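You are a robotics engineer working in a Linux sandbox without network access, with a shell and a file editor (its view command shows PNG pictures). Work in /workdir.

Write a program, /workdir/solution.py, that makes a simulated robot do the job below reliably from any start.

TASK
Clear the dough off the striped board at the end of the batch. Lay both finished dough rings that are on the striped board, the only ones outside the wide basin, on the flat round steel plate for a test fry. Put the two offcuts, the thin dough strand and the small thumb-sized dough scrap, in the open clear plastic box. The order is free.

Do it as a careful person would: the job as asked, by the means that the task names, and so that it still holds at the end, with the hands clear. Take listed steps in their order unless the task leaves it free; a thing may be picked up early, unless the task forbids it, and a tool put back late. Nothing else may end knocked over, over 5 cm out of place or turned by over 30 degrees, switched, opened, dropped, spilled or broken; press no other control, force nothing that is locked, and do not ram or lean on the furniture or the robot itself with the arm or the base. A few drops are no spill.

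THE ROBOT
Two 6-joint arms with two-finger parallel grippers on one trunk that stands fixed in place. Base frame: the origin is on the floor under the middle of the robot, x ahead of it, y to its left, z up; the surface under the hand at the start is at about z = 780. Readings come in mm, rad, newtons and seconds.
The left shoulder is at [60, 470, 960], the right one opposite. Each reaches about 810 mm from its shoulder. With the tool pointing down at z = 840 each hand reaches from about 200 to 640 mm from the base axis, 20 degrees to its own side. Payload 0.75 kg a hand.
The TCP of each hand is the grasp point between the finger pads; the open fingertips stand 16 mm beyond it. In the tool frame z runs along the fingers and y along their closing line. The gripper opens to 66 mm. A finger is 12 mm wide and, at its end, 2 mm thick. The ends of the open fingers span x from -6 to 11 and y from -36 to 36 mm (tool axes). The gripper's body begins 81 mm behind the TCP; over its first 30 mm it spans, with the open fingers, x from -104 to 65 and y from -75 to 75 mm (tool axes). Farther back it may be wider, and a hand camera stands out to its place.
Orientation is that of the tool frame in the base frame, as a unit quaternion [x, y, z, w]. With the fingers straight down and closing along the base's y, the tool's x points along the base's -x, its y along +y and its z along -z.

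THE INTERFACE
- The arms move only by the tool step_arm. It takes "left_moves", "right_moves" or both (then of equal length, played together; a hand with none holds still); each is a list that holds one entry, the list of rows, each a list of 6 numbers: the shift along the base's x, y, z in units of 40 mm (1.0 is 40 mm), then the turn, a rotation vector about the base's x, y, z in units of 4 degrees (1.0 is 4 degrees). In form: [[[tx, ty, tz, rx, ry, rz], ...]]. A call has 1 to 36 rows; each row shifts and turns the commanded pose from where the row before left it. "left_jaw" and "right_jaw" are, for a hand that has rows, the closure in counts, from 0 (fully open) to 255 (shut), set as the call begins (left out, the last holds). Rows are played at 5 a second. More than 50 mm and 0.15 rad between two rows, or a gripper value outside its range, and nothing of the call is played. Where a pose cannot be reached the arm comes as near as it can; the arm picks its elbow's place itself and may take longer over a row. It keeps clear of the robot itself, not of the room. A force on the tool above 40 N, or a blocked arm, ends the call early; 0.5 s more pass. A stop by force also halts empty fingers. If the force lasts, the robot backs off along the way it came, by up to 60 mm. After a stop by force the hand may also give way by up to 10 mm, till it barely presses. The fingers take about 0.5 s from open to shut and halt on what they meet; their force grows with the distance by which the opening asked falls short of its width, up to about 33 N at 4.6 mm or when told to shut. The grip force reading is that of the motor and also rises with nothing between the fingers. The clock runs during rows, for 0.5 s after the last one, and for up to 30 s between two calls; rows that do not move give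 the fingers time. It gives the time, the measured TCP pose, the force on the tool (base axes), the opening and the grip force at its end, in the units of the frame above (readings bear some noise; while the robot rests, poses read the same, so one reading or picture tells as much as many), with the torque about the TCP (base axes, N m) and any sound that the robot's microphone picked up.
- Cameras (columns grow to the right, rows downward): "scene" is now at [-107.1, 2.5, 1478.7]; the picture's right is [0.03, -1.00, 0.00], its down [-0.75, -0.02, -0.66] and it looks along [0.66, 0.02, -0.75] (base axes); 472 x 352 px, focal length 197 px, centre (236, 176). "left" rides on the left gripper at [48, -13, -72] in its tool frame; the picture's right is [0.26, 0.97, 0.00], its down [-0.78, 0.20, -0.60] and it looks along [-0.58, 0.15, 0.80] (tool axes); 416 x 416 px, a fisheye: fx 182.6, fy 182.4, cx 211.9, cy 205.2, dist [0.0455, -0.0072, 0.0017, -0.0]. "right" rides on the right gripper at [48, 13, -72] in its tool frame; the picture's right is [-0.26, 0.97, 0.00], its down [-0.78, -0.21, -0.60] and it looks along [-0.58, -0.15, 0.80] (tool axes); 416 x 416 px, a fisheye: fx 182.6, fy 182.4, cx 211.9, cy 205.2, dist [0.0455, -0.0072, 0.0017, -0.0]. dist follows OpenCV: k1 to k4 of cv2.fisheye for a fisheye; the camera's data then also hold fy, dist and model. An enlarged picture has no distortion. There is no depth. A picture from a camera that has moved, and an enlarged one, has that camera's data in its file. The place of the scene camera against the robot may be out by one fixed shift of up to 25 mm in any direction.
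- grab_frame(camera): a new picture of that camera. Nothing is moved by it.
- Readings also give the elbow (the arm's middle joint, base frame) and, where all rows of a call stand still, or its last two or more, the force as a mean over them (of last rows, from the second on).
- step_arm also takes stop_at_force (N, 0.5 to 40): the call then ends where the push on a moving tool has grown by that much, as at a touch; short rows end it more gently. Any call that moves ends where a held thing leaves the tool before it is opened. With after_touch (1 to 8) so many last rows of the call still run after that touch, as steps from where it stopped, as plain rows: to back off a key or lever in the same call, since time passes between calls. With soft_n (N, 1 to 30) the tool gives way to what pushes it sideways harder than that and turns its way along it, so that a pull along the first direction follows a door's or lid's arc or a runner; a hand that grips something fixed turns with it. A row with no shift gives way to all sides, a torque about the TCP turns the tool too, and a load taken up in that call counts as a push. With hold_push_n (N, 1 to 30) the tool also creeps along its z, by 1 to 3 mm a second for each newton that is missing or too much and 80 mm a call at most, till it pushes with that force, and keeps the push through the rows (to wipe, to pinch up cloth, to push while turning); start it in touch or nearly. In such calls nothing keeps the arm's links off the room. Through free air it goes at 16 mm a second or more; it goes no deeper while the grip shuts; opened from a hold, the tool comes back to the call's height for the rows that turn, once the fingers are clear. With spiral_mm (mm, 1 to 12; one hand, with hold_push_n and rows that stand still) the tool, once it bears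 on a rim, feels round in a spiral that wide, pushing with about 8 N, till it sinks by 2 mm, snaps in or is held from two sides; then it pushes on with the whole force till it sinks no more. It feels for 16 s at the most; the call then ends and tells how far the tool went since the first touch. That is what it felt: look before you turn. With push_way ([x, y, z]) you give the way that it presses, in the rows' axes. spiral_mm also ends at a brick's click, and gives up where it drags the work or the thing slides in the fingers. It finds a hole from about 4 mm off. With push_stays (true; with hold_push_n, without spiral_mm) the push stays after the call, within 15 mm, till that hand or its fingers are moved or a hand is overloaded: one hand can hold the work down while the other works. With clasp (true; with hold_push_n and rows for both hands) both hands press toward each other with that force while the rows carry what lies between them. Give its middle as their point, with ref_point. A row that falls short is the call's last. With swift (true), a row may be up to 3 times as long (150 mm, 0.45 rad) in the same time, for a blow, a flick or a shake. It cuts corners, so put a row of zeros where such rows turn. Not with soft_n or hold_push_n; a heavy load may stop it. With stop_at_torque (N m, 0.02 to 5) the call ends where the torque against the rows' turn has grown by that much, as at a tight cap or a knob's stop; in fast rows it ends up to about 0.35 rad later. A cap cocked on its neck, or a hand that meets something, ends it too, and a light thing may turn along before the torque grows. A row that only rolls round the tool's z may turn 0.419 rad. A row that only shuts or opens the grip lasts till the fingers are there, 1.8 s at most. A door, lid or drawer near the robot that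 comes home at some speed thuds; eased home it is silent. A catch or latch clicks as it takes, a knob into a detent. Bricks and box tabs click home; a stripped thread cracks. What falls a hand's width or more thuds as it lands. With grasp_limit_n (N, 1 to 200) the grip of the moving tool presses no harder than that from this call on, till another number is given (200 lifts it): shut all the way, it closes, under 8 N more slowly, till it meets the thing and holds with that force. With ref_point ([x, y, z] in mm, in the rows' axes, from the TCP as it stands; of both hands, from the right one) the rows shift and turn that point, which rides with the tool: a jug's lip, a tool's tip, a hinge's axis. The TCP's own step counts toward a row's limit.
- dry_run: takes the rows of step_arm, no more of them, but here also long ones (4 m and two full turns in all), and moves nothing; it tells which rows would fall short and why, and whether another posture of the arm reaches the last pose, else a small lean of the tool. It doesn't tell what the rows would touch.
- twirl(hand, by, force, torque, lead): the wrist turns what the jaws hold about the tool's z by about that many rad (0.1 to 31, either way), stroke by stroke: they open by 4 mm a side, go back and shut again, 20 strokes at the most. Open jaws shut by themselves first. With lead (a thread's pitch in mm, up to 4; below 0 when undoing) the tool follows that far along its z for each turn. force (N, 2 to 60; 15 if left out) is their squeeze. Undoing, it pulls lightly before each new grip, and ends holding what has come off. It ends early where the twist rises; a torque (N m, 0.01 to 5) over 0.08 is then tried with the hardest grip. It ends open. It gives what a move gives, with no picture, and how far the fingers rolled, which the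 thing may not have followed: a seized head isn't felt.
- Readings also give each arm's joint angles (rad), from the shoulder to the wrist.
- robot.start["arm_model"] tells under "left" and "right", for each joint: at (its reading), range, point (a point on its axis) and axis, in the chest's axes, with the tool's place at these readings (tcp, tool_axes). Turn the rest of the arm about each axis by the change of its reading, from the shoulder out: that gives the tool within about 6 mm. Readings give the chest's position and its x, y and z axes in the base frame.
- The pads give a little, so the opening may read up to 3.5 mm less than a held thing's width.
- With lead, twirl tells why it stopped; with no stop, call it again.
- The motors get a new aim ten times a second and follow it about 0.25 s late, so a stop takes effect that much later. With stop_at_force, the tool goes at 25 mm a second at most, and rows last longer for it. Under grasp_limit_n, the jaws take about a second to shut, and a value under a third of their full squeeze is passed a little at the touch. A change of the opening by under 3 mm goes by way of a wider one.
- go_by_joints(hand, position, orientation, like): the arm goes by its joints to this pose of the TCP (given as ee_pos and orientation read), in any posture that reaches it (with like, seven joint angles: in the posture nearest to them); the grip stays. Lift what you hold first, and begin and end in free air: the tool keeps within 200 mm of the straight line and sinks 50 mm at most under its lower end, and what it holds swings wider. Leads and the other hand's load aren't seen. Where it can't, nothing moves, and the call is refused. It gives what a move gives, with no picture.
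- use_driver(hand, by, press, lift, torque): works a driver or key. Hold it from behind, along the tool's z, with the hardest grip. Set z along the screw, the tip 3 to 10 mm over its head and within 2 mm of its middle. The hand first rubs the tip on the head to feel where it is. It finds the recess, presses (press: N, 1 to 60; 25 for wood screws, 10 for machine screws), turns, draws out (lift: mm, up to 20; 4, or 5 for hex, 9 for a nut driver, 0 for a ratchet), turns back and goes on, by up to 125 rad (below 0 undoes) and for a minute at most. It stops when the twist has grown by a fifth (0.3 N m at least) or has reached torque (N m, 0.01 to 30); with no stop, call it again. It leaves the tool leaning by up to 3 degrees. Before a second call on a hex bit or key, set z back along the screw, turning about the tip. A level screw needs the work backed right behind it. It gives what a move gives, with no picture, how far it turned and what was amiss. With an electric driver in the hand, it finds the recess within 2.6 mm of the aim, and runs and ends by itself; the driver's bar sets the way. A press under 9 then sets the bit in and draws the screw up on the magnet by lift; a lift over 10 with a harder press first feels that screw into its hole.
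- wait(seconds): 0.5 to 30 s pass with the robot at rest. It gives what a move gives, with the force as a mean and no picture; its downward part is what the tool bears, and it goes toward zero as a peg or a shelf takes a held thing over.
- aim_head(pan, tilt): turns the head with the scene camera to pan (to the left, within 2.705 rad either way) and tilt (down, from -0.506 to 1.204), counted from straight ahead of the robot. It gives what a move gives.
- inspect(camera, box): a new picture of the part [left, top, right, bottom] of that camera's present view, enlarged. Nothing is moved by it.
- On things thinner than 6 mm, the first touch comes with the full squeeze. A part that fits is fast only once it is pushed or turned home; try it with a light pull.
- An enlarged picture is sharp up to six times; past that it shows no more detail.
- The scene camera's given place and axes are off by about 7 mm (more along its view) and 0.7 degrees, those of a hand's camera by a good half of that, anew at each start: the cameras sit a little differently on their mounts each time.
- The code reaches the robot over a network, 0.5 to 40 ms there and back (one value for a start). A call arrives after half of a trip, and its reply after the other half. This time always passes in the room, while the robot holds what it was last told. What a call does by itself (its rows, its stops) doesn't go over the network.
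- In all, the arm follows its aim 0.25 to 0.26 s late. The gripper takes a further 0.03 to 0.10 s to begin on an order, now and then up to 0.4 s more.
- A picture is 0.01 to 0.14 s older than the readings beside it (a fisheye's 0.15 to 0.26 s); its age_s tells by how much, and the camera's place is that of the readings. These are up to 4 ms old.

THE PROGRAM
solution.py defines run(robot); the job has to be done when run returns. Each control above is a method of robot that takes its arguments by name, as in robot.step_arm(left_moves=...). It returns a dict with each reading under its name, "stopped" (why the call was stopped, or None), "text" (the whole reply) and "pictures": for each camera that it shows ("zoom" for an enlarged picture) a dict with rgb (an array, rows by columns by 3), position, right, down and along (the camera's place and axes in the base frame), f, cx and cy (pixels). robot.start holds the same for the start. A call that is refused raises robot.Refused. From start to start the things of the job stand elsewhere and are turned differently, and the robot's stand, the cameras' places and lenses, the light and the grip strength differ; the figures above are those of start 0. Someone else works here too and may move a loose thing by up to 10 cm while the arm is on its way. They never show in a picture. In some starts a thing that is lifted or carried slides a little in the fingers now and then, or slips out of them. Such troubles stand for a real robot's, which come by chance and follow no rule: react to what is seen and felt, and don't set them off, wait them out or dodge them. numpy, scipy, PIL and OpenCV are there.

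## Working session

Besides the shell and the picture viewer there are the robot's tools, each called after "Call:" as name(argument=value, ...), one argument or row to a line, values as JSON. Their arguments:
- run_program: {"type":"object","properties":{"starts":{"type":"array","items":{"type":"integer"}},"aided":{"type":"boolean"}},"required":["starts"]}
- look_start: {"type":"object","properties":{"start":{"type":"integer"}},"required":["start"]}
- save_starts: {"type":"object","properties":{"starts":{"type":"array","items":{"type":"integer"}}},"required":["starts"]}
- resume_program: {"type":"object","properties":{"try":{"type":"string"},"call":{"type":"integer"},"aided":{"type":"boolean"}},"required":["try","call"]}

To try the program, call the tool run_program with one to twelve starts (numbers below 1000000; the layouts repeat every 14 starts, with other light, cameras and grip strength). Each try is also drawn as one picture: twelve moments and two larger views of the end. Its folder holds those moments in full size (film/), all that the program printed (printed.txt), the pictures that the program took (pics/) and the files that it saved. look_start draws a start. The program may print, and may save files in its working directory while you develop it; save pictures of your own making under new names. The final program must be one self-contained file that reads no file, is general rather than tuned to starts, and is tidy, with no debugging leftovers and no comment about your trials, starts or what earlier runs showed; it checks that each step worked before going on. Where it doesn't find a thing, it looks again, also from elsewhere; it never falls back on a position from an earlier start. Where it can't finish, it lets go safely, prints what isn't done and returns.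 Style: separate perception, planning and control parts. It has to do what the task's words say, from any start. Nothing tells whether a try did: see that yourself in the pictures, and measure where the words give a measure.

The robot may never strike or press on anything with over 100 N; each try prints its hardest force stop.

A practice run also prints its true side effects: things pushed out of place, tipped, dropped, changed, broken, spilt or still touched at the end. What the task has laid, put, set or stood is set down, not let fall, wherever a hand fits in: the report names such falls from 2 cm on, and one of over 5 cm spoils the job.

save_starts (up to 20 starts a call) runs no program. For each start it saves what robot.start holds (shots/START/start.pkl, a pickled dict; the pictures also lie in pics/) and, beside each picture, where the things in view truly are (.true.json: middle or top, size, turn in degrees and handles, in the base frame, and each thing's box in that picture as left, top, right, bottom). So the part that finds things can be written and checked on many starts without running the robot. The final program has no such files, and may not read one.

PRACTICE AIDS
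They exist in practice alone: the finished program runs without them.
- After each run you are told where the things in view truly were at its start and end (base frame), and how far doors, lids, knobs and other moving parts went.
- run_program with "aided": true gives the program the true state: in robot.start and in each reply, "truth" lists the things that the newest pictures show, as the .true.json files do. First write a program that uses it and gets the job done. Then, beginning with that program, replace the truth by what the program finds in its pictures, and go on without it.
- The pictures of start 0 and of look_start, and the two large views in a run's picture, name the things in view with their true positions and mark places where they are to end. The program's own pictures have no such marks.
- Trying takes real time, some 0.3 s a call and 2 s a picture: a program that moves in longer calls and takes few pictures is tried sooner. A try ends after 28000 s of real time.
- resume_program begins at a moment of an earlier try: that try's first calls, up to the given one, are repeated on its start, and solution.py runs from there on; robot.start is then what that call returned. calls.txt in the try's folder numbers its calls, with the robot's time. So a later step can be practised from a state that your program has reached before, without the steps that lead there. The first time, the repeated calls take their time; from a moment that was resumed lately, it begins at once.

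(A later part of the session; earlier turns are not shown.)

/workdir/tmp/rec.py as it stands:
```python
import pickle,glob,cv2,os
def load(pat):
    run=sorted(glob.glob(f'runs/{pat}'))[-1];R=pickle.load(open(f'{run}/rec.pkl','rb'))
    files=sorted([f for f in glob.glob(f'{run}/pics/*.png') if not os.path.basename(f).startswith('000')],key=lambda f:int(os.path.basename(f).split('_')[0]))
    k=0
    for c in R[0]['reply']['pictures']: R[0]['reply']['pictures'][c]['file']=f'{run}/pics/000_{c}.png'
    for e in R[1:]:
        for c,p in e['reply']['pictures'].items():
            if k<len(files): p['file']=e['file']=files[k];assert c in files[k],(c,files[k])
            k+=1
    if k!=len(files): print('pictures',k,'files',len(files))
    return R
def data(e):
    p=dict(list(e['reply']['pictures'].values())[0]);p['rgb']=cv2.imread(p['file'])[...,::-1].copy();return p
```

```bash
cd /workdir && cat dev/p2_things.py dev/p3_dough.py
```

```text
# ---- The board ----

@dataclass
class Board:
    """The frame's x runs along the stripes; stripes lists (y, sign of the step in brightness)."""
    frame: Pose
    stripes: list = field(default_factory=list)

    def distance(self, points):
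        return rectangle_distance(self.frame.to_local(at_height(points, 0)), BOARD_HALF)

    def nearest(self, point):
        """The nearest point well inside the board's top."""
        local = np.clip(self.frame.to_local(point)[:2], 25 - BOARD_HALF, BOARD_HALF - 25)
        return self.frame.to_world(at_height(local, BOARD_Z))


def best_placement(grid, inside, around, distance, yaws, border=18.0):
    """Where a shape best covers `inside` with `around` all round it: its frame and a score to 1."""
    cells = Grid(ORIGIN, 210, 0, grid.cell).points
    best = (None, -np.inf)
    for yaw in yaws:
        d = distance(Pose.flat([0, 0], yaw).to_local(cells))
        core, rim = d < 0, (d > 6) & (d < 6 + border)
        index, score = peak(correlate(inside, core / core.sum()) + correlate(around, rim / rim.sum()))
        if score / 2 > best[1]:
            best = (Pose.flat(grid.point(index), yaw), score / 2)
    return best


def find_board(picture, centre, half):
    grid = Grid(Pose.flat(centre), half, BOARD_Z, 5.0)
    seen = picture.sample(grid.points)
    frame, score = best_placement(grid, seen.wood(), ~seen.wood(),
                                  lambda xy: rectangle_distance(xy, BOARD_HALF),
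                                  np.arange(0, 180, 4) * DEG)
    return Board(frame) if score > 0.7 else None


def read_stripes(picture, board):
    grid = Grid(board.frame, BOARD_HALF - [10, 5], BOARD_Z, 0.5)
    brightness = np.exp(picture.sample(grid.points).light)
    slope = np.median(ndimage.gaussian_filter(brightness, (8, 2), order=(0, 1)), axis=0)
    size = np.abs(slope)
    found, _ = find_peaks(size, height=0.25 * size.max(), distance=16)
    return [(grid.local[0, j, 1] + grid.cell * vertex(*size[j - 1:j + 2]), np.sign(slope[j]))
            for j in found]


def board_edges(picture, board, reach):
    """Edge points near the board's sides and stripes: rows of (u, v, axis, offset, mm per pixel).

    Also gives, for each axis, the number of places at which an edge should have been in view.
    """
    lines = [(axis, side * BOARD_HALF[axis], -side, False) for axis in (0, 1) for side in (-1, 1)]
    lines += [(1, y, sign, True) for y, sign in board.stripes]
    across = np.arange(-reach - 1, reach + 1.1, 0.5)
    found, in_view = [], np.zeros(2)
    for axis, offset, sign, is_stripe in lines:
        count = int((BOARD_HALF[1 - axis] - 8) / 4)
        along = np.arange(8 * count) - 4 * count + 0.5
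        local = np.stack(np.broadcast_arrays(offset + across, along[:, None]), axis=-1)
        points = board.frame.to_world(at_height(local[..., ::-1] if axis else local, BOARD_Z))
        seen = picture.sample(points)

        def grouped(values):
            return values.reshape(count, 8, *values.shape[1:]).mean(axis=1)

        points = grouped(points)
        if is_stripe:
            signal = grouped(np.exp(seen.light))
            signal /= signal.mean(axis=1, keepdims=True)
        else:
            # A side face in view has a colour half way between the cloth's and the top's.
            faces_camera = sign * (offset - board.frame.to_local(picture.pose.p)[axis]) > 60
            signal = grouped(np.clip((seen.red + seen.blue) * ~seen.glare, 0.28 * faces_camera, 0.6))
        slope = sign * ndimage.gaussian_filter1d(signal, 2, axis=1, order=1, mode="nearest")
        i, j = np.arange(count), slope[:, 1:-1].argmax(axis=1) + 1
        pixels, step = picture.pixel(points[i, j]), picture.pixel(points[i, j + 1])
        step -= pixels
        pixels += step * vertex(slope[i, j - 1], slope[i, j], slope[i, j + 1])[:, None]
        coarseness = 0.5 / (length(step) + 1e-9)
        visible = (grouped(seen.usable).min(axis=1) > 0.99) & (coarseness < 4.5)
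        visible &= grouped(seen.glare).min(axis=1) < 0.5
        in_view[axis] += visible.sum()
        rows = np.c_[pixels, np.full(count, axis), np.full(count, offset), coarseness]
        found.append(rows[visible & (slope[i, j] > 0.012)])
    return np.concatenate(found), in_view


def align_with_board(picture, board, doubt):
    """The camera pose at which the picture matches the board, or None.

    doubt is the expected error of the picture's own pose: three shifts, then three turns.
    """
    def posed(x):
        return picture.pose.moved(*np.split(x * doubt, 2))

    def on_board(x, rays):
        camera = board.frame.inverse() @ posed(x)
        return hit_level(camera.p, rays @ camera.R.T, BOARD_Z)

    def match_area():
        seen, kernel = picture.colours(), np.ones((5, 5), np.uint8)
        wood, cloth = (cv2.morphologyEx(np.uint8(mask), cv2.MORPH_OPEN, kernel)[::5, ::5] > 0
                       for mask in (seen.wood(), seen.cloth()))
        rays = picture.local_ray(5 * np.argwhere(wood | cloth)[:, ::-1])
        sign = np.where(wood[wood | cloth], 1.0, -1.0)
        near = np.abs(rectangle_distance(on_board(np.zeros(6), rays), BOARD_HALF)) < 70
        rays, sign = rays[near], sign[near]

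        def misplaced(x):
            error = np.maximum(sign * rectangle_distance(on_board(x, rays), BOARD_HALF), 0)
            return np.r_[2 * damped(error / 8), x]

        return least_squares(misplaced, np.zeros(6), max_nfev=30).x

    def match_edges(x):
        for reach in (9, 7, 4, 3):
            edges, in_view = board_edges(picture.seen_from(posed(x)), board, reach)
            if len(edges) < 40:
                return x, 0, 0.0
            rays, axis = picture.local_ray(edges[:, :2]), edges[:, 2].astype(int)

            def errors(x):
                offsets = on_board(x, rays)[np.arange(len(edges)), axis]
                return (offsets - edges[:, 3]) / (0.3 + 0.4 * edges[:, 4])

            x = least_squares(lambda x: np.r_[damped(errors(x) * 3 / reach), x], x, max_nfev=20).x
        fitting = np.bincount(axis[np.abs(errors(x)) < 1.5], minlength=2)
        return x, fitting.sum(), np.mean((fitting + 4) / (in_view + 4))

    def guesses():
        yield np.zeros(6)
        yield match_area()
        for angle in np.arange(8) * 45 * DEG:
            yield np.r_[1.2 * heading(angle), np.zeros(4)]

    best = (None, 0, 0.0)
    for guess in guesses():
        best = x, fitting, share = max(best, match_edges(guess), key=lambda match: match[1] * match[2])
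        if share > 0.9:
            break
    log('  share %.2f' % share, fitting)  #DBG
    return posed(x) if fitting >= 60 and share > 0.7 else None


def damped(errors):
    """Residuals whose squares grow only slowly past one, so that outliers count little."""
    return np.sign(errors) * np.sqrt(np.log1p(errors ** 2))


# ---- The plate and the box ----

def plate_distance(plate, points):
    return length(np.asarray(points)[..., :2] - plate.p[:2]) - PLATE_RADIUS


def box_distance(box, points, z=BOX_RIM_Z):
    """Signed distance to the outside of the box's wall at a height."""
    share = np.clip((np.asarray(z) - TABLE_Z) / (BOX_RIM_Z - TABLE_Z), 0, 1)[..., None]
    half = BOX_FOOT_HALF + share * (BOX_RIM_HALF - BOX_FOOT_HALF)
    return rectangle_distance(box.to_local(at_height(points, 0)), half, BOX_CORNER)


def find_plate(picture, centre, half):
    grid = Grid(Pose.flat(centre), half, PLATE_RIM_Z, 4.0)
    seen = picture.sample(grid.points)
    evidence = 1.0 * seen.steel() - (seen.cloth() | seen.wood() & ~seen.steel())
    unseen = 0.4 * ~seen.usable
    frame, score = best_placement(grid, evidence + unseen, unseen - evidence,
                                  lambda xy: length(xy) - PLATE_RADIUS + 3, [0.0])
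    log('  plate score %.2f' % score)  #DBG
    return frame if score > 0.6 else None


def box_evidence(seen):
    """Above zero where the cloth shows paled by the clear plastic, below where it is bare."""
    over_cloth = seen.usable & (np.abs(seen.red + 0.02) < 0.11) & (seen.blue < 0.55) & (seen.blue > -0.2)
    return over_cloth * np.clip((seen.blue - 0.15) / 0.08, -1, 1) - 0.5 * (seen.wood() & (seen.red > 0.2))


def find_box(picture, centre, half):
    grid = Grid(Pose.flat(centre), half, (TABLE_Z + BOX_RIM_Z) / 2 + 5, 5.0)
    seen = picture.sample(grid.points)
    evidence = box_evidence(seen)
    unseen = 0.4 * ~seen.usable
    around = np.where(seen.wood(), 1.0, -evidence)
    frame, score = best_placement(grid, evidence + unseen, around + unseen,
                                  lambda xy: rectangle_distance(xy, BOX_RIM_HALF + 4, BOX_CORNER),
                                  np.arange(0, 180, 10) * DEG, border=25.0)
    log('  box score %.2f' % score)  #DBG
    return fit_box(picture, frame) if score > 0.55 else None


def fit_box(picture, rough):
    """Refine the box's frame by its silhouette."""
    grid = Grid(rough, BOX_RIM_HALF + 75, BOX_RIM_Z, 2.0)
    evidence = box_evidence(picture.sample(grid.points))
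    rays = grid.points[evidence != 0] - picture.pose.p
    evidence = evidence[evidence != 0]
    heights = np.linspace(TABLE_Z + 2, BOX_RIM_Z, 4)[:, None]
    levels = hit_level(picture.pose.p, rays[None], heights[..., None])

    def placed(x):
        return Pose.flat(rough.p[:2] + x[:2], rough.yaw + x[2] * DEG)

    def mismatch(x):
        outside = box_distance(placed(x), levels, heights).min(axis=0)
        return evidence @ np.clip(outside / 3, -1, 1)

    start = np.vstack([np.zeros(3), 8 * np.eye(3)])
    return placed(minimize(mismatch, start[0], method="Nelder-Mead",
                           options={"initial_simplex": start, "xatol": 0.3, "fatol": 1.0}).x)


# ---- The dough ----

@dataclass
class Table:
    board: Board
    plate: Pose
    box: Pose

    def support_under(self, picture, pixel):
        """What a thing seen at this pixel lies on, and the height of that surface."""
        if box_distance(self.box, picture.point(pixel, BOX_FLOOR_Z + 4), BOX_FLOOR_Z) < 4:
            return "box", BOX_FLOOR_Z
        if plate_distance(self.plate, picture.point(pixel, PLATE_RIM_Z)) < 0:
            return "plate", PLATE_FLOOR_Z
        if self.board.distance(picture.point(pixel, BOARD_Z + 3)) < 1:
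            return "board", BOARD_Z
        return "cloth", TABLE_Z

    def is_near(self, point):
        """Whether dough that was nudged or dropped on its way can have got to this point."""
        to_goal = min(plate_distance(self.plate, point), box_distance(self.box, point))
        return self.board.distance(point) < 75 or to_goal < 110

    def height(self, points):
        """The height of what stands at these places, with a margin round the rims."""
        board = np.where(self.board.distance(points) < 2, BOARD_Z, TABLE_Z)
        plate = np.interp(plate_distance(self.plate, points), [-40, -15, 5, 6],
                          [PLATE_FLOOR_Z, PLATE_RIM_Z, PLATE_RIM_Z, TABLE_Z])
        box = np.interp(box_distance(self.box, points), [-13, -12, 8, 9],
                        [BOX_FLOOR_Z, BOX_RIM_Z, BOX_RIM_Z, TABLE_Z])
        return np.max([board, plate, box], axis=0)


@dataclass
class Piece:
    """A bit of dough: its points cover it at half its height; whole tells if all of it is in view."""
    kind: str
    points: np.ndarray
    support: str
    floor: float
    whole: bool

    @property
    def area(self):
        return len(self.points)

    @property
    def centre(self):
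        if self.kind == "ring":
            return at_height(cv2.minAreaRect(np.float32(self.points[:, :2]))[0], self.points[0, 2])
        return self.points.mean(axis=0)


def dough_blobs(picture, table):
    """Masks of the patches that are a deeper yellow than the cloth, or than the box's plastic."""
    seen = picture.colours()
    in_box = box_distance(table.box, picture.point(picture.pixels(), BOX_FLOOR_Z), BOX_FLOOR_Z) < -5
    blue = seen.blue - 0.38 * in_box
    hue = seen.usable & (seen.red > -0.1) & (seen.red < 0.24)
    sure = hue & (blue < -0.42) & (seen.light > -1.3) & ((seen.blue < -0.42) | (seen.red > 0.04))
    likely = cv2.morphologyEx(np.uint8(hue & (blue < -0.27)), cv2.MORPH_CLOSE, np.ones((3, 3)))
    labels, count = ndimage.label(likely, np.ones((3, 3)))
    sizes, sure_sizes = (np.bincount(labels[mask], minlength=count + 1) for mask in (likely > 0, sure))
    return [labels == label for label in np.flatnonzero((sure_sizes >= 5) & (sure_sizes > 0.2 * sizes))]


def find_dough(picture, table):
    """The dough on and round the board, the plate and the box, but not that in other vessels."""
    seen, pieces = picture.colours(), []
    for blob in dough_blobs(picture, table):
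        middle = np.argwhere(blob).mean(axis=0)[::-1]
        support, floor = table.support_under(picture, middle)
        grid = Grid(Pose.flat(picture.point(middle, floor + 2)), 80, floor + 2, 1.0)
        away = ndimage.distance_transform_edt(~blob)
        among_steel = seen.steel()[(away > 2) & (away < 12)].mean() > 0.5
        if support == "cloth" and (among_steel or not table.is_near(grid.frame.p)):
            continue
        whole = np.pad(seen.usable[2:-2, 2:-2], 2)[away < 2].all()
        uv = np.float32(picture.pixel(grid.points))
        shape = cv2.remap(np.float32(blob), uv[..., 0], uv[..., 1], cv2.INTER_LINEAR) > 0.5
        for kind, cells in split_by_kind(shape):
            points = picture.point(uv[cells], floor + HANDLING[kind].height / 2)
            pieces.append(Piece(kind, points, support, floor, whole))
    return pieces


def split_by_kind(shape):
    """The pieces in a top view of dough with cells of 1 mm, as pairs of kind and cells."""
    def near(cells, reach):
        return shape & (ndimage.distance_transform_edt(~cells) < reach)

    def extent(cells):
        return max(cv2.minAreaRect(np.float32(np.argwhere(cells)))[1])

    if shape.sum() > 2500:
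        return []
    parts, rest = [], shape
    depth = ndimage.distance_transform_edt(shape)
    if shape.sum() > 420 and depth.max() > 7:
        parts.append(("scrap", near(depth > 6, 14)))
        rest = rest & ~parts[-1][1]
    holes, count = ndimage.label(ndimage.binary_fill_holes(rest) & ~rest)
    for hole in (holes == label + 1 for label in range(count)):
        if hole.sum() > 25 and extent(hole) < 26:
            parts.append(("ring", near(hole, 8)))
            rest = rest & ~parts[-1][1]
    if rest.sum() > (140 if parts else 50) and extent(rest) > 15:
        parts.append(("strand" if extent(rest) > 38 else "ring", rest))
    return parts


def same_piece(piece, dough):
    """The piece as a newer view shows it, or None if it is gone from its place."""
    if piece.kind == "strand":
        parts = [other for other in dough if other.kind != "scrap"
                 and np.median(length(other.points[::5, None] - piece.points[::5]).min(axis=1)) < 11]
    else:
        parts = sorted(dough, key=lambda other: length(other.centre - piece.centre))[:1]
        parts = [other for other in parts if length((other.centre - piece.centre)[:2]) < 16]
    return replace(piece, points=np.concatenate([part.points for part in parts])) if parts else None


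def dough_at_fingertips(picture, opening):
    """Where a picture that is posed from the tip shows dough round the ends of the fingers."""
    ends = [Grid(Pose.flat([-3, side * opening / 2]), [13, 5], -1, 0.5).points for side in (-1, 1)]
    seen = picture.sample(np.concatenate(ends))
    log('held area', (seen.usable & (np.abs(seen.red - 0.03) < 0.22) & (seen.blue < -0.37)).sum() / 4)  #DBG
    return seen.usable & (np.abs(seen.red - 0.03) < 0.22) & (seen.blue < -0.37)
```

```bash
cd /workdir && cat dev/p4_plan.py dev/p5_control.py
```

```text
# ======================================================================================
# Planning
# ======================================================================================

EASY_REACH = 572.0
FULL_REACH = 582.0
LEANS = np.arange(-30, 46) * DEG


@dataclass
class Stance:
    """Where a tip meets a surface. The hand leans along yaw, so that its closing line stays level."""
    point: np.ndarray
    yaw: float
    lean: float = 0.0

    def pose(self, lift=0.0):
        """The tip's pose with the fingers' lowest part that far above the point."""
        to_tip = TIP_HALF_WIDTH * np.sin(self.lean) * np.r_[1.4 * heading(self.yaw), np.sign(self.lean)]
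        axes = turn(self.yaw * UP) @ turn([0, -self.lean, 0]) @ TOOL_DOWN
        return Pose(self.point + to_tip + lift * UP, axes)

    def at(self, z):
        return self.pose(z - self.point[2])

    def is_like(self, other):
        return length(self.point - other.point) < 12 and abs(wrap(self.yaw - other.yaw, np.pi)) < 25 * DEG


@dataclass
class Grasp:
    stance: Stance
    width: float
    cost: float = 0.0

    @property
    def opening(self):
        return min(self.width + 17, FULL_OPENING)


def bearing(hand, point):
    return angle_of(point - SHOULDER[hand])


def upright(hand, point):
    return Stance(point, bearing(hand, point))


def reaching_leans(shoulder, point, yaw):
    """The leans that bring the wrist within easy reach of the shoulder."""
    wrists = point + WRIST_TO_TIP * np.c_[-np.sin(LEANS)[:, None] * heading(yaw), np.cos(LEANS)]
    return LEANS[length(wrists + 25 * UP - shoulder) < EASY_REACH]


def within_reach(hand, tip):
    """The pose, leant about the tip toward the shoulder if the arm is too short for it."""
    inward, back = SHOULDER[hand] - tip.p, -tip.R[:, 2]
    span = length(inward)
    cosine = (span ** 2 + WRIST_TO_TIP ** 2 - FULL_REACH ** 2) / (2 * span * WRIST_TO_TIP)
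    excess = np.arccos(back @ inward / span) - np.arccos(np.clip(cosine, -1, 1))
    axis = np.cross(back, inward)
    return tip.moved(0, max(excess, 0) * axis / length(axis))


def straight_path(hand, start, goal, step):
    """Poses from start to goal; the wrist rolls the way that keeps it off its end stops."""
    def unwound_yaw(pose):
        ahead = bearing(hand, pose.p)
        return ahead + wrap(angle_of(pose.R[:, 1]) - 90 * DEG - ahead)

    spin = (unwound_yaw(goal) - unwound_yaw(start)) * UP
    tilt = turn_vector(turn(-spin) @ goal.R @ start.R.T)
    count = int(max(length(goal.p - start.p) / step, length(spin + tilt) / (5 * DEG))) + 1
    return [within_reach(hand, start.moved(t * (goal.p - start.p), t * tilt).moved(0, t * spin))
            for t in np.arange(1, count + 1) / count]


def hand_surface(opening):
    """Points on the fingers, the camera and the underside of the gripper's body, from the tip."""
    def face(xs, ys, z):
        return [[x, y, z] for x in np.arange(*xs, 14) for y in np.arange(*ys, 14)]

    share = np.linspace(0.1, 1, 5)[:, None, None]
    fingers = [(share * body[4:] + (1 - share) * body[:4]).reshape(-1, 3)
               for side in (-1, 1) for body in finger_bodies(side, opening)]
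    return np.concatenate(fingers + [face((30, 75), (-35, 36), -78), face((-104, 66), (-77, 78), -97)])


def crowding(grasp, table, dough):
    """How far the hand would cut into the things on the table or into other dough."""
    points = grasp.stance.pose().to_world(hand_surface(grasp.opening))
    depth = max(np.max(table.height(points) - points[:, 2]), 0)
    low = points[points[:, 2] < grasp.stance.point[2] + 15]
    for piece in dough:
        gap = length(low[:, None, :2] - piece.points[None, ::5, :2]).min()
        depth += max(8 - gap, 0)
    return depth


def fit_jaws(piece, point, yaw):
    """The middle and the width of the dough between fingers that close round a point."""
    frame = Pose.flat(point, yaw)
    x, y, _ = frame.to_local(piece.points).T
    across = y[(np.abs(x) < TIP_HALF_WIDTH + 2) & (np.abs(y) < HANDLING[piece.kind].span / 2)]
    if len(across) < 10:
        return None, 0.0
    low, high = np.percentile(across, [1, 99])
    return frame.to_world([0, (low + high) / 2, piece.floor]), high - low


def grip_points(piece):
    if piece.kind != "strand":
        return [piece.centre]
    return piece.points[np.argsort(length(piece.points - piece.centre))][:len(piece.points) // 2:12]


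def plan_grasp(hand, shift, piece, table, dough, failed):
    """The best grasp of a piece for a hand whose readings are off by shift, or None.

    Grasps like those in `failed` come last.
    """
    def candidates(near, roll):
        yaw = bearing(hand, near) + roll
        point, width = fit_jaws(piece, near, yaw)
        if point is None:
            return
        leans = reaching_leans(shoulder, point, yaw)
        for lean in sorted({*leans[np.argsort(np.abs(leans - preferred))[:1]], *np.intersect1d(leans, LEANS[::15])}):
            stance = Stance(point, yaw, lean)
            cost = ((preferred + abs(lean - preferred)) / DEG + 3 * roll ** 2 + length((point - piece.centre)[:2])
                    + HANDLING[piece.kind].narrowness * width + 25 * sum(stance.is_like(other) for other in failed))
            yield Grasp(stance, width, cost)

    shoulder, preferred = SHOULDER[hand] + shift, 0.0
    if piece.kind == "ring":
        ahead = bearing(hand, table.plate.p)
        leans = reaching_leans(shoulder, at_height(table.plate.p[:2] - 35 * heading(ahead), PLATE_FLOOR_Z), ahead)
        if not len(leans):
            return None
        preferred = np.abs(leans).min()
    grasps = [grasp for near in grip_points(piece) for roll in np.arange(-90, 91, 10) * DEG
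              for grasp in candidates(near, roll)]
    others = [other for other in dough if other.whole and length(other.centre - piece.centre) > 15]
    best = None
    for grasp in sorted(grasps, key=lambda grasp: grasp.cost):
        if best and grasp.cost > best.cost:
            break
        grasp.cost += 8 * crowding(grasp, table, others)
        best = grasp if not best or grasp.cost < best.cost else best
    return best


def room_at(point, dough):
    return min((length((piece.points - point)[:, :2]).min() for piece in dough), default=np.inf)


def plan_on_plate(hand, shift, lean, table, dough):
    """A free spot on the plate's floor, where the ring arrives as level as it was picked."""
    def cost(point):
        leans = reaching_leans(SHOULDER[hand] + shift, point, bearing(hand, point))
        extra_lean = np.min(np.abs(leans - lean), initial=np.pi) / DEG
        off_centre = length((point - table.plate.p)[:2])
        return (3 * max(42 - room_at(point, dough), 0) + 3 * extra_lean + abs(off_centre - 25)
                + 0.1 * length(point - SHOULDER[hand]))

    points = Grid(table.plate, 56, PLATE_FLOOR_Z, 8.0).points.reshape(-1, 3)
    point = min(points[plate_distance(table.plate, points) < 58 - PLATE_RADIUS], key=cost)
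    return Stance(point, bearing(hand, point), lean)


def plan_in_box(hand, table, dough):
    """A spot near the box's middle; the fingers only fit in when they open along its length."""
    points = table.box.to_world([[-16, 0, BOX_FLOOR_Z], [16, 0, BOX_FLOOR_Z]])
    point = max(points, key=lambda point: room_at(point, [p for p in dough if p.support == "box"]))
    ahead = bearing(hand, point)
    return Stance(point, ahead + wrap(table.box.yaw + 90 * DEG - ahead, np.pi))


def carrying_height(start, goal, table, kind):
    """The lowest height of the tip at which a piece clears what lies on the straight way."""
    way = start + np.linspace(0, 1, 40)[:, None] * (goal - start)
    corridor = way[:, None, None] + Grid(ORIGIN, 20, 0, 10.0).points
    return table.height(corridor).max() + HANDLING[kind].hang + 12


def is_delivered(kind, views):
    """Whether no view shows such dough on the board and one shows it at its goal.

    The strand goes first, so any dough in the box counts as the strand.
    """
    def at_goal(dough):
        there = [piece for piece in dough if piece.support == HANDLING[kind].goal and piece.area > 120]
        area = sum(piece.area for piece in there)
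        if kind == "ring":
            return len(there) > 1 or area > 480
        if kind == "scrap":
            return area > 800 or any(piece.kind == kind for piece in there)
        return area > 0

    on_board = [piece.kind for piece in sum(views, []) if piece.whole and piece.support == "board"]
    return kind not in on_board and any(at_goal(dough) for dough in views)


def next_piece(dough, missing, phantoms):
    """A loose piece of the first missing kind, or None. A dropped piece may have lost its shape."""
    loose = [piece for piece in dough if piece.whole and (
        piece.support == "board" or piece.support == "cloth" and room_at(piece.centre, phantoms) > 15)]
    alike = [piece for piece in loose if piece.kind == missing[0]]
    spare = [replace(piece, kind=missing[0]) for piece in loose
             if piece.kind not in missing and piece.area > 150]
    return min(alike or spare, key=lambda piece: piece.support != "board", default=None)


# ======================================================================================
# Control
# ======================================================================================

# Friction holds each joint until its aim is this far ahead; gravity pulls it back by the sag.
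JOINT_SLACK = np.array([0.15, 1.15, 0.0, 0.5, 0.0, 0.25, 0.15]) * DEG
JOINT_SAG = np.array([0.0, -0.7, 0.0, 0.0, 0.0, 0.0, 0.0]) * DEG
ROW_UNITS = np.repeat([40.0, 4 * DEG], 3)
STILL = [0.0] * 6
TRAVEL_Z = BOX_RIM_Z + 70
FINGERTIP_VIEW = [140, 105, 290, 255]
DOUGH_TRACE = 0.01
GENTLE_GRIP, FULL_GRIP = 7, 200
HAND_DOUBT = np.array([15, 15, 10, 4 * DEG, 4 * DEG, 4 * DEG])
HEAD_DOUBT = np.array([15, 15, 15, 0.7 * DEG, 0.7 * DEG, 4 * DEG])


class Setback(Exception):
    """A step did not work out."""


class Arm:
    """Moves a tip through poses as the robot reads them, leading the joints by their friction."""

    def __init__(self, robot, name):
        self.robot, self.name = robot, name
        self.model = {key: np.array(value) for key, value in robot.start["arm_model"][name].items()}
        self.slack = np.zeros(7)
        self.read(robot.start)

    def read(self, reply):
        axes = Rotation.from_quat(reply[f"{self.name}_orientation"]).as_matrix()
        self.tip = Pose(reply[f"{self.name}_ee_pos"] + axes @ TIP_IN_TOOL, axes)
        self.joints = np.array(reply[f"{self.name}_joint angles"])
        self.opening = reply[f"{self.name}_width"]
        self.force = reply[f"{self.name}_wrist_force"]

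    def jacobian(self, joints):
        link, points, axes = ORIGIN, [], []
        for point, axis, change in zip(self.model["point"], self.model["axis"], joints - self.model["at"]):
            points.append(link.to_world(point))
            axes.append(link.R @ axis)
            rotation = turn(change * axis)
            link = link @ Pose(point - rotation @ point, rotation)
        return np.c_[np.cross(axes, link.to_world(self.model["tcp"]) - points), axes].T

    @staticmethod
    def tool_step(start, goal):
        return np.r_[goal.to_world(-TIP_IN_TOOL) - start.to_world(-TIP_IN_TOOL), turn_vector(goal.R @ start.R.T)]

    def rows_along(self, path):
        joints, jacobian = self.joints, self.jacobian(self.joints)
        for start, goal in zip(path, path[1:]):
            step = self.tool_step(start, goal)
            lead = jacobian @ (self.slack + JOINT_SAG)
            change = np.linalg.pinv(jacobian) @ step
            change = np.linalg.pinv(self.jacobian(joints + change / 2)) @ step
            self.slack = np.clip(self.slack + 5 * change, -JOINT_SLACK, JOINT_SLACK)
            joints = joints + change
            jacobian = self.jacobian(joints)
            yield ((step + jacobian @ (self.slack + JOINT_SAG) - lead) / ROW_UNITS).tolist()

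    def play(self, rows, opening=None, **options):
        """Gives the reason if the robot stopped early, else None."""
        if opening is not None:
            options[f"{self.name}_jaw"] = round(255 * max(1 - opening / FULL_OPENING, 0))
        for first in range(0, len(rows), 36):
            reply = self.robot.step_arm(**{f"{self.name}_moves": [rows[first:first + 36]]}, **options)
            self.read(reply)
            if reply["stopped"]:
                self.slack = -JOINT_SAG
                return reply["stopped"]
        return None

    def move(self, goal, step, opening, pause):
        path = straight_path(self.name, self.tip, goal, step)
        stopped = self.play(list(self.rows_along([self.tip] + path)) + [STILL] * pause, opening)  #DBG
        log('  mv', self.name[0], len(path), path[-1].p, 'err', self.tip.p - path[-1].p, turn_vector(self.tip.R @ path[-1].R.T) / DEG, 'sl', self.slack[[1, 3]] / DEG, 'F', self.force, 'w', self.opening)  #DBG
        return stopped  #DBG
        return self.play(list(self.rows_along([self.tip] + path)) + [STILL] * pause, opening)


class Hand:
    """A hand with its camera. Poses are in the head camera's map, which the readings miss by
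    shift and twist; the twist swings round with the arm."""

    def __init__(self, robot, name):
        self.robot, self.name = robot, name
        self.arm = Arm(robot, name)
        self.shift, self.twist = np.zeros(3), np.zeros(3)
        self.tint = Tint()
        camera = Picture(robot.start["pictures"][name], self.tint).pose
        self.mount = self.given_mount = self.arm.tip.inverse() @ camera
        self.rest = upright(name, np.array([270.0, 320.0 * SIDE[name], TABLE_Z + 305]))
        self.calibrated = False

    def swing(self, pose):
        return turn(bearing(self.name, pose.p) * UP)

    @property
    def tip(self):
        return self.arm.tip.moved(self.shift, self.swing(self.arm.tip) @ self.twist)

    def move(self, goal, step=18.0, opening=None, pause=1):
        """Go to a pose, and on past stops that are false alarms: friction in the joints can read
        as a force in free air, and soft dough that yields in the fingers can read as lost."""
        goal, force_stops = goal.moved(-self.shift), 0
        for _ in range(10):
            stopped = self.arm.move(goal.moved(0, -self.swing(goal) @ self.twist), step, opening, pause)
            if not stopped:
                return
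            if "left the tool" in stopped:
                if not self.holds_dough():
                    break
            elif force_stops or self.tip.p[2] < BOX_RIM_Z + 15:
                break
            else:
                force_stops, step = 1, step / 2
        raise Setback(f"the {self.name} arm {stopped}")

    def set_jaws(self, opening, forces=(FULL_GRIP,) * 3):
        for force in forces:
            self.arm.play([STILL] * 4, opening, grasp_limit_n=force)
            log('  jaws', force, round(opening, 1), self.arm.opening, self.tip.p, self.arm.force)  #DBG
            if abs(self.arm.opening - opening) < 1:
                break

    def grip(self, opening):
        """Shut slowly: jaws that overshoot and come back leave the dough dented and loose."""
        self.set_jaws(opening, (GENTLE_GRIP, GENTLE_GRIP, 2 * GENTLE_GRIP, FULL_GRIP))

    def rise_to(self, z, step=18.0):
        for _ in range(2):
            if self.tip.p[2] < z - 5:
                self.move(Pose(at_height(self.tip.p, z), self.tip.R), step)

    def park(self):
        self.rise_to(TRAVEL_Z)
        if length(self.arm.tip.p - self.rest.point) > 30:
            self.move(self.rest.pose().moved(self.shift))

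    def touch_down(self, stance):
        """Sink in short steps until the surface holds the fingers back, then ease the pressure."""
        self.move(stance.pose(6), step=5.0, pause=0)
        held_back = 0.0
        for _ in range(20):
            aim = self.tip.moved(-2 * UP)
            self.move(aim, pause=0)
            held_back = max(held_back + self.tip.p[2] - aim.p[2], 0)
            height = self.tip.p[2] - stance.pose().p[2]
            pressing = held_back > (1.2 if self.arm.force[2] > 10 else 4)
            log('  touch %.1f %.1f' % (height, held_back))  #DBG
            if pressing and height < 5 or height < -18 or self.arm.force[2] > 20:
                break
        if height > 9:
            raise Setback("the fingers met something above the surface")
        self.arm.play([[0, 0, float(held_back / ROW_UNITS[2]), 0, 0, 0]])

    def lift_off(self, clearance):
        """Take the load off fingers that touch, and rise on till they are that far clear."""
        touching = self.tip.p[2]
        for _ in range(10):
            self.move(self.tip.moved((0.8 + clearance / 3) * UP), pause=0)
            log('  lift %.1f' % (self.tip.p[2] - touching))  #DBG
            if not clearance or self.tip.p[2] > touching + clearance:
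                break

    def let_go(self, stance):
        """Open just above a stance, and leave once no dough clings to a finger."""
        def dab():
            self.touch_down(stance)
            for opening in (grip + 7, grip + 28):
                self.set_jaws(opening)

        def flick():
            self.rise_to(low + 42, step=6.0)
            for opening in (grip + 1, 45):
                self.set_jaws(opening)

        low, grip = self.tip.p[2], self.arm.opening
        for remedy in (dab, flick) * 4 + (None,):
            self.set_jaws(grip + 18)
            clean = self.is_rid_of_dough(low + 34)
            if clean or not remedy:
                break
            log('STUCK')  #DBG
            self.set_jaws(grip + 18)
            remedy()
        self.rise_to(low + 75, step=10.0)
        if not clean:
            raise Setback(f"dough clings to the {self.name} hand")

    def calibrate(self):
        """Measure where the camera sits against the fingertips, till two views agree."""
        self.tint = Picture(self.robot.grab_frame(camera=self.name)["pictures"][self.name]).tint
        mounts = []
        for opening, roll in ((40, 70), (34, 45), (40, 15), (34, -15), (40, -45), (34, -70)):
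            pose = self.rest.pose().moved(0, SIDE[self.name] * roll * DEG * UP)
            self.move(pose, opening=opening, pause=4)
            found = locate_camera_on_hand(self.fingertip_picture(), self.arm.opening)
            log('calib', self.name, found and found.p - self.mount.p, found and turn_vector(found.R @ self.mount.R.T) / DEG)  #DBG
            if found is None:
                continue
            mounts.append(np.r_[found.p - self.mount.p, turn_vector(found.R @ self.mount.R.T)])
            agreeing = [other for other in mounts if length(other - mounts[-1]) < 2.5]
            if len(agreeing) > 1:
                mounts = agreeing
                break
        if mounts:
            self.mount = self.mount.moved(*np.split(np.median(mounts, axis=0), 2))
        self.calibrated = True

    def fingertip_picture(self):
        """A close-up of the fingertips, posed from the tip."""
        self.robot.tag = 'hold'  #DBG
        data = self.robot.inspect(camera=self.name, box=FINGERTIP_VIEW)["pictures"]["zoom"]
        self.robot.tag = None  #DBG
        picture = Picture(data, self.tint)
        askance = (self.arm.tip @ self.given_mount).R.T @ picture.pose.R
        return picture.seen_from(Pose(self.mount.p, self.mount.R @ askance))

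    def holds_dough(self):
        return dough_at_fingertips(self.fingertip_picture(), self.arm.opening).mean() > DOUGH_TRACE

    def is_rid_of_dough(self, z):
        """Rise and look. Dough that only lies below the fingers stays there when they open wider."""
        self.rise_to(z, step=6.0)
        opening = self.arm.opening
        clinging = dough_at_fingertips(self.fingertip_picture(), opening)
        if clinging.mean() > DOUGH_TRACE:
            self.set_jaws(opening + 14)
            staying = dough_at_fingertips(self.fingertip_picture(), opening)
            clinging &= ~ndimage.binary_dilation(staying, iterations=2)
        return clinging.mean() <= DOUGH_TRACE

    def look(self):
        """A picture posed in the map, without the fingers."""
        data = self.robot.grab_frame(camera=self.name)["pictures"][self.name]
        picture = Picture(data, self.tint).seen_from(self.mount)
        for side in (-1, 1):
            for body in finger_bodies(side, self.arm.opening):
                picture.hide(body)
        return picture.seen_from(self.tip @ self.mount)

    def locate(self, picture, board):
        """Correct the hand's pose and its picture's by the board; tells whether that worked."""
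        if board.distance(self.tip.p) > 25:
            return False
        camera = align_with_board(picture, board, HAND_DOUBT)
        if camera is None:
            log('locate failed')  #DBG
            return False
        picture.pose, tip = camera, camera @ self.mount.inverse()
        self.shift = tip.p - self.arm.tip.p
        self.twist = turn_vector(tip.R @ self.arm.tip.R.T) @ self.swing(self.arm.tip)
        log('locate', tip.p, 'shift', self.shift, 'twist', self.twist / DEG, 'level %.1f' % (tip.R[2, 1] / DEG))  #DBG
        return True


class Head:
    """The head camera, whose view defines the map; the board's shape corrects its height and tilt."""

    def __init__(self, robot):
        self.robot = robot
        self.aims = itertools.cycle([(0.0, 0.9), (-0.3, 0.95), (0.3, 0.95), (0.0, 0.7)])
        self.correction, self.view = ORIGIN, None
        self.turn_elsewhere()

    def turn_elsewhere(self):
        pan, tilt = next(self.aims)
        self.robot.aim_head(pan=pan, tilt=tilt)

    def corrected(self, picture):
        return picture.seen_from(self.correction @ picture.pose)

    def look(self):
        self.view = self.corrected(Picture(self.robot.grab_frame(camera="scene")["pictures"]["scene"]))
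        return self.view

    def close_up(self, point, half_angle=0.25):
        half = half_angle * self.view.focal[0] * self.view.size / self.view.size[0]
        middle = np.clip(self.view.pixel(at_height(point, BOARD_Z)), half, self.view.size - half)
        reply = self.robot.inspect(camera="scene", box=[int(v) for v in np.r_[middle - half, middle + half]])
        return self.corrected(Picture(reply["pictures"]["zoom"], self.view.tint))

    def map_table(self):
        """The board, plate and box with a close-up of the board, or None if one is not seen."""
        everywhere, self.correction = ([420, 0], [400, 700]), ORIGIN
        rough = find_board(self.look(), *everywhere)
        if rough is None:
            return None
        picture = self.close_up(rough.frame.p)
        camera = align_with_board(picture, rough, HEAD_DOUBT)
        if camera is None:
            return None
        frame = picture.pose @ camera.inverse() @ rough.frame
        board = Board(Pose.flat(frame.to_world(BOARD_Z * UP), frame.yaw))
        self.correction = board.frame @ frame.inverse()
        self.rise = BOARD_Z - frame.to_world(BOARD_Z * UP)[2]  #DBG
        picture, self.view = self.corrected(picture), self.corrected(self.view)
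        board.stripes = read_stripes(picture, board)
        plate, box = find_plate(self.view, *everywhere), find_box(self.view, *everywhere)
        return (Table(board, plate, box), picture) if plate and box else None
```

```bash
cd /workdir && cat dev/p6_job.py dev/dbg.py; cat tmp/ed.py tmp/ld.py tmp/sum.sh
```

```text
# ======================================================================================
# The job
# ======================================================================================

ROUNDS = 16


class Job:
    def __init__(self, robot):
        self.robot, self.head = robot, Head(robot)
        self.hands = [Hand(robot, name) for name in SIDE]
        self.table, self.dough, self.missing = None, [], list(HANDLING)
        self.last_look = []     # the dough that a hand saw at the goal as it left
        self.failed = []        # the stances of grasps that did not hold
        self.phantoms = []      # patches that a closer look did not show as dough
        self.lost = []          # the kinds for which the whole search found nothing

    def park(self):
        for hand in self.hands:
            hand.park()

    def map_table(self):
        """Find the board, the plate and the box; gives a close-up of each."""
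        for _ in range(6):
            found = self.head.map_table()
            if found:
                self.table, picture = found
                log('TABLE', self.table.board.frame.p[:2], self.table.plate.p[:2], self.table.box.p[:2], round(self.table.box.yaw / DEG), 'rise %.1f' % self.head.rise)  #DBG
                return [picture] + [self.head.close_up(frame.p, 0.21) for frame in (self.table.plate, self.table.box)]
            log('map failed')  #DBG
            self.head.turn_elsewhere()
        raise Setback("the board, the plate or the box is not to be seen")

    def search(self):
        """Further pictures: close-ups of the table all round, then each hand's views from above."""
        board, plate, box = self.table.board.frame.p, self.table.plate.p, self.table.box.p
        for offset in itertools.product((-160, 60), (-250, 50, 350), [0]):
            yield self.head.close_up(board + offset)
        places = (board, (board + box) / 2, box, (box + plate) / 2, plate, (plate + board) / 2)
        for hand in self.hands:
            for place in (place for place in places if SIDE[hand.name] * place[1] > -30):
                hand.move(upright(hand.name, place).at(TRAVEL_Z + 15), opening=FULL_OPENING)
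                picture = hand.look()
                hand.locate(picture, self.table.board)
                yield picture
            hand.park()

    def survey(self):
        """Map the table and take stock; gives the next piece to move, or None."""
        self.park()
        for hand in self.hands:
            if not hand.calibrated:
                hand.calibrate()
        views = [find_dough(picture, self.table) for picture in self.map_table()] + [self.last_look]
        self.last_look, further = [], self.search()
        while True:
            self.dough = sum(views, [])
            self.missing = [kind for kind in HANDLING if kind in self.lost or not is_delivered(kind, views)]
            wanted = [kind for kind in self.missing if kind not in self.lost]
            piece = next_piece(self.dough, wanted, self.phantoms) if wanted else None
            if piece or not wanted:
                log('VIEWS', [[(p.kind, p.support, len(p.points), int(p.whole), p.centre[:2].round().astype(int).tolist()) for p in v] for v in views], self.missing)  #DBG
                self.park()
                return piece
            picture = next(further, None)
            if picture:
                views.append(find_dough(picture, self.table))
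            else:
                self.lost.append(wanted[0])

    def transfer(self, piece):
        options = [(hand, self.plan_grasp(hand, piece)) for hand in self.hands]
        options = [option for option in options if option[1]]
        if not options:
            raise Setback(f"the {piece.kind} is out of reach")
        hand, grasp = min(options, key=lambda option: option[1].cost)
        grasp = self.approach(hand, piece, grasp)
        self.failed.append(grasp.stance)
        hand.touch_down(grasp.stance)
        log('at grasp', hand.tip.p - grasp.stance.pose().p, 'width %.1f' % grasp.width); snap(self, hand, 'down')  #DBG
        hand.lift_off(clearance=0.0)
        hand.grip(HANDLING[piece.kind].closure(grasp.width))
        try:
            self.deliver(hand, piece, grasp)
        except (Setback, self.robot.Refused):
            self.put_back(hand, piece, grasp)
            raise
        self.failed.clear()

    def plan_grasp(self, hand, piece):
        return plan_grasp(hand.name, hand.shift, piece, self.table, self.dough, self.failed)

    def approach(self, hand, piece, grasp):
        """Bring the open fingers just above the piece, by sight; gives the grasp as last seen."""
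        log('=====', piece.kind, hand.name, grasp.stance.point, 'yaw %.0f lean %.0f w %.1f' % (grasp.stance.yaw / DEG, grasp.stance.lean / DEG, grasp.width))  #DBG
        board = self.table.board
        for point in (board.nearest(grasp.stance.point), at_height(board.frame.p, BOARD_Z)):
            hand.move(replace(grasp.stance, point=point).at(TRAVEL_Z), opening=max(grasp.opening, 36))
            if hand.locate(hand.look(), board):
                break
        else:
            raise Setback(f"the {hand.name} hand does not see the board where it was")
        grasp = self.plan_grasp(hand, piece) or grasp
        if length((hand.tip.p - grasp.stance.point)[:2]) > 40 or piece.support != "board":
            hand.move(grasp.stance.at(TRAVEL_Z))
        lowest = HANDLING[piece.kind].height + 12
        for lift in (lowest + 35, lowest + 10, lowest, lowest, lowest):
            hand.move(grasp.stance.pose(lift), step=12.0, opening=grasp.opening)
            picture = hand.look()
            hand.locate(picture, self.table.board)
            expected, piece = piece, same_piece(piece, find_dough(picture, self.table))
            near = piece and (grasp.stance.point if piece.kind == "strand" else piece.centre)
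            point, width = fit_jaws(piece, near, grasp.stance.yaw) if piece else (None, 0)
            if point is None:
                self.phantoms.append(expected)
                raise Setback(f"the {expected.kind} is not where it was seen")
            log('seen', point - grasp.stance.point, 'width %.1f' % width, len(piece.points))  #DBG
            grasp = Grasp(replace(grasp.stance, point=point), width)
            if lift == lowest and length((hand.tip.p - grasp.stance.pose().p)[:2]) < 3:
                break
        return grasp

    def plan_place(self, hand, piece, grasp):
        if piece.kind == "ring":
            return plan_on_plate(hand.name, hand.shift, grasp.stance.lean, self.table, self.dough)
        return plan_in_box(hand.name, self.table, self.dough)

    def find_goal(self, hand, goal):
        """The frame of the plate or the box near where it last stood."""
        find = find_plate if goal == "plate" else find_box
        for camera in (self.head, hand):
            frame = find(camera.look(), getattr(self.table, goal).p, 280)
            if frame:
                return frame
        raise Setback(f"the {goal} is not to be seen")

    def carry(self, hand, piece, stance):
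        """Lift the piece and bring it above a stance."""
        above = stance.at(carrying_height(hand.tip.p, stance.point, self.table, piece.kind))
        hand.rise_to(above.p[2], step=10.0)
        snap(None, hand, 'carry')  #DBG
        if hand.holds_dough():
            hand.move(above, step=12.0)
            snap(None, hand, 'carry')  #DBG
            if hand.holds_dough():
                return
        raise Setback(f"the {piece.kind} is not in the fingers")

    def deliver(self, hand, piece, grasp):
        goal = HANDLING[piece.kind].goal
        for _ in range(4):
            stance = self.plan_place(hand, piece, grasp)
            self.carry(hand, piece, stance)
            before, now = getattr(self.table, goal), self.find_goal(hand, goal)
            log('again', now.p - before.p, wrap(now.yaw - before.yaw, np.pi) / DEG)  #DBG
            if length(now.p - before.p) < 10 and abs(wrap(now.yaw - before.yaw, np.pi)) < 10 * DEG:
                break
            self.table = replace(self.table, **{goal: now})
            self.dough = [replace(other, points=other.points + now.p - before.p)
                          for other in self.dough if other.support == goal]
        else:
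            raise Setback(f"the {goal} does not stay in place")
        hand.move(stance.pose(20), step=10.0, pause=0)
        if goal == "plate":
            hand.touch_down(stance)
            hand.lift_off(clearance=1.5)
        else:
            hand.move(stance.pose(4), step=5.0, pause=0)
        snap(None, hand, 'set')  #DBG
        hand.let_go(stance)
        snap(None, hand, 'left')  #DBG
        self.last_look = [other for other in find_dough(hand.look(), self.table) if other.support == goal]

    def put_back(self, hand, piece, grasp):
        """After a setback, let go low over the place of the grasp if any dough may be in the fingers."""
        if hand.arm.opening > grasp.width + 3:
            return
        if length((hand.tip.p - grasp.stance.point)[:2]) > 30:
            if not hand.holds_dough():
                return
            self.carry(hand, piece, grasp.stance)
        hand.move(grasp.stance.pose(HANDLING[piece.kind].height + 5), step=6.0)
        hand.let_go(grasp.stance)


def run(robot):
    job = Job(robot)
    for rounds_left in reversed(range(ROUNDS)):
        try:
            piece = job.survey()
            if piece is None or not rounds_left:
                break
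            job.transfer(piece)
        except (Setback, robot.Refused) as reason:
            print(f"Setback: {reason}")
    for kind in job.missing:
        print(f"Not done: a dough {kind} is not seen at the {HANDLING[kind].goal}.")


import pickle, builtins, time
np.set_printoptions(precision=1, suppress=True, linewidth=250)
SNAP = __SNAP__
REC = []
def log(*a): builtins.print(*a, file=open('log.txt', 'a'))
def print(*a): builtins.print(*a); log('PRINT', *a)
class Recorder:
    def __init__(s, robot): s.r = robot; s.start = robot.start; s.Refused = robot.Refused; s.tag = None; s.seen = {}; s.keep('start', {}, robot.start)
    def keep(s, name, kw, r):
        q = dict(r); q['pictures'] = {k: {a: b for a, b in v.items() if a != 'rgb'} for k, v in (r.get('pictures') or {}).items()}
        REC.append(dict(name=name, kw=kw, reply=q, tag=s.tag))
        for t in r.get('truth') or []:
            if 'centre' in t and t['name'] in ('steel plate', 'food box', 'striped board') and q['pictures']:
                old = s.seen.get(t['name']); s.seen[t['name']] = t['centre']
                if old and length(np.array(old) - t['centre']) > 12: log('MOVED', t['name'], old, t['centre'])
        if q['pictures']: log('  pic', len(REC) - 1, list(q['pictures']), s.tag or '')
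        odd = [l for l in r.get('text', '').split('\n') if any(w in l for w in ('reach', 'heard', 'sound', 'stopped', 'thud'))]
        if odd and name != 'start': log('ODD', len(REC) - 1, odd)
    def __getattr__(s, name):
        def call(**kw):
            r = getattr(s.r, name)(**kw); s.keep(name, kw, r); return r
        return call
def snap(job, hand, tag):
    if not SNAP: return
    hand.robot.tag = tag
    r = hand.robot.inspect(camera=hand.name, box=[140, 120, 290, 270])
    hand.robot.tag = None
    for t in r.get('truth') or []:
        if t['name'].startswith('dough') and 'corners' in t and length((np.array(t['centre']) - hand.tip.p)[:2]) < 50:
            c = np.array(t['corners']); log('TRUTH', tag, t['name'], t['centre'], 'top', t['top_z'], 'sides', length(c - np.roll(c, 1, 0)), 'z', c[:, 2], 'tip', hand.tip.p)
real_run = run
def run(robot):
    t = time.process_time()
    try: real_run(Recorder(robot))
    finally: pickle.dump(REC, open('rec.pkl', 'wb')); log('cpu', time.process_time() - t)
def sub(f,a,b):
    s=open(f).read();assert s.count(a)==1,(f,a,s.count(a));open(f,'w').write(s.replace(a,b))
def between(f,a,z,b):
    s=open(f).read();i=s.index(a);j=s.index(z,i) if z else len(s);open(f,'w').write(s[:i]+b+s[j:])
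P0,P1,P2,P3,P4,P5,P6=sorted(__import__('glob').glob('dev/p[0-9]_*.py'))
import sys,glob,pickle,json,time;sys.path[:0]=['dev','tmp']
exec(''.join(l for f in sorted(glob.glob('dev/p[0-9]_*.py')) for l in open(f) if '#DBG' not in l or 'share %' in l or 'self.rise =' in l or 'held area' in l));LOG=[];log=lambda *a:LOG.append(a)
np.set_printoptions(precision=1,suppress=True,linewidth=200)
from mont import montage
from rec import load,data
def truth(s,name): return [t for t in json.load(open(f'shots/{s%14}/pics/000_scene.true.json'))['things'] if t['name']==name and 'centre' in t][0]
cd /workdir
grep -E 'STUCK|MOVED|failed|thud|reach' runs/$1*/log.txt | cut -c1-160
for k in 'box score' 'plate score' share; do grep -h "$k" runs/$1*/log.txt | sort | head -3 | xargs; done
grep -h '  jaws' runs/$1*/log.txt | awk '{print $2}' | sort | uniq -c | xargs
```

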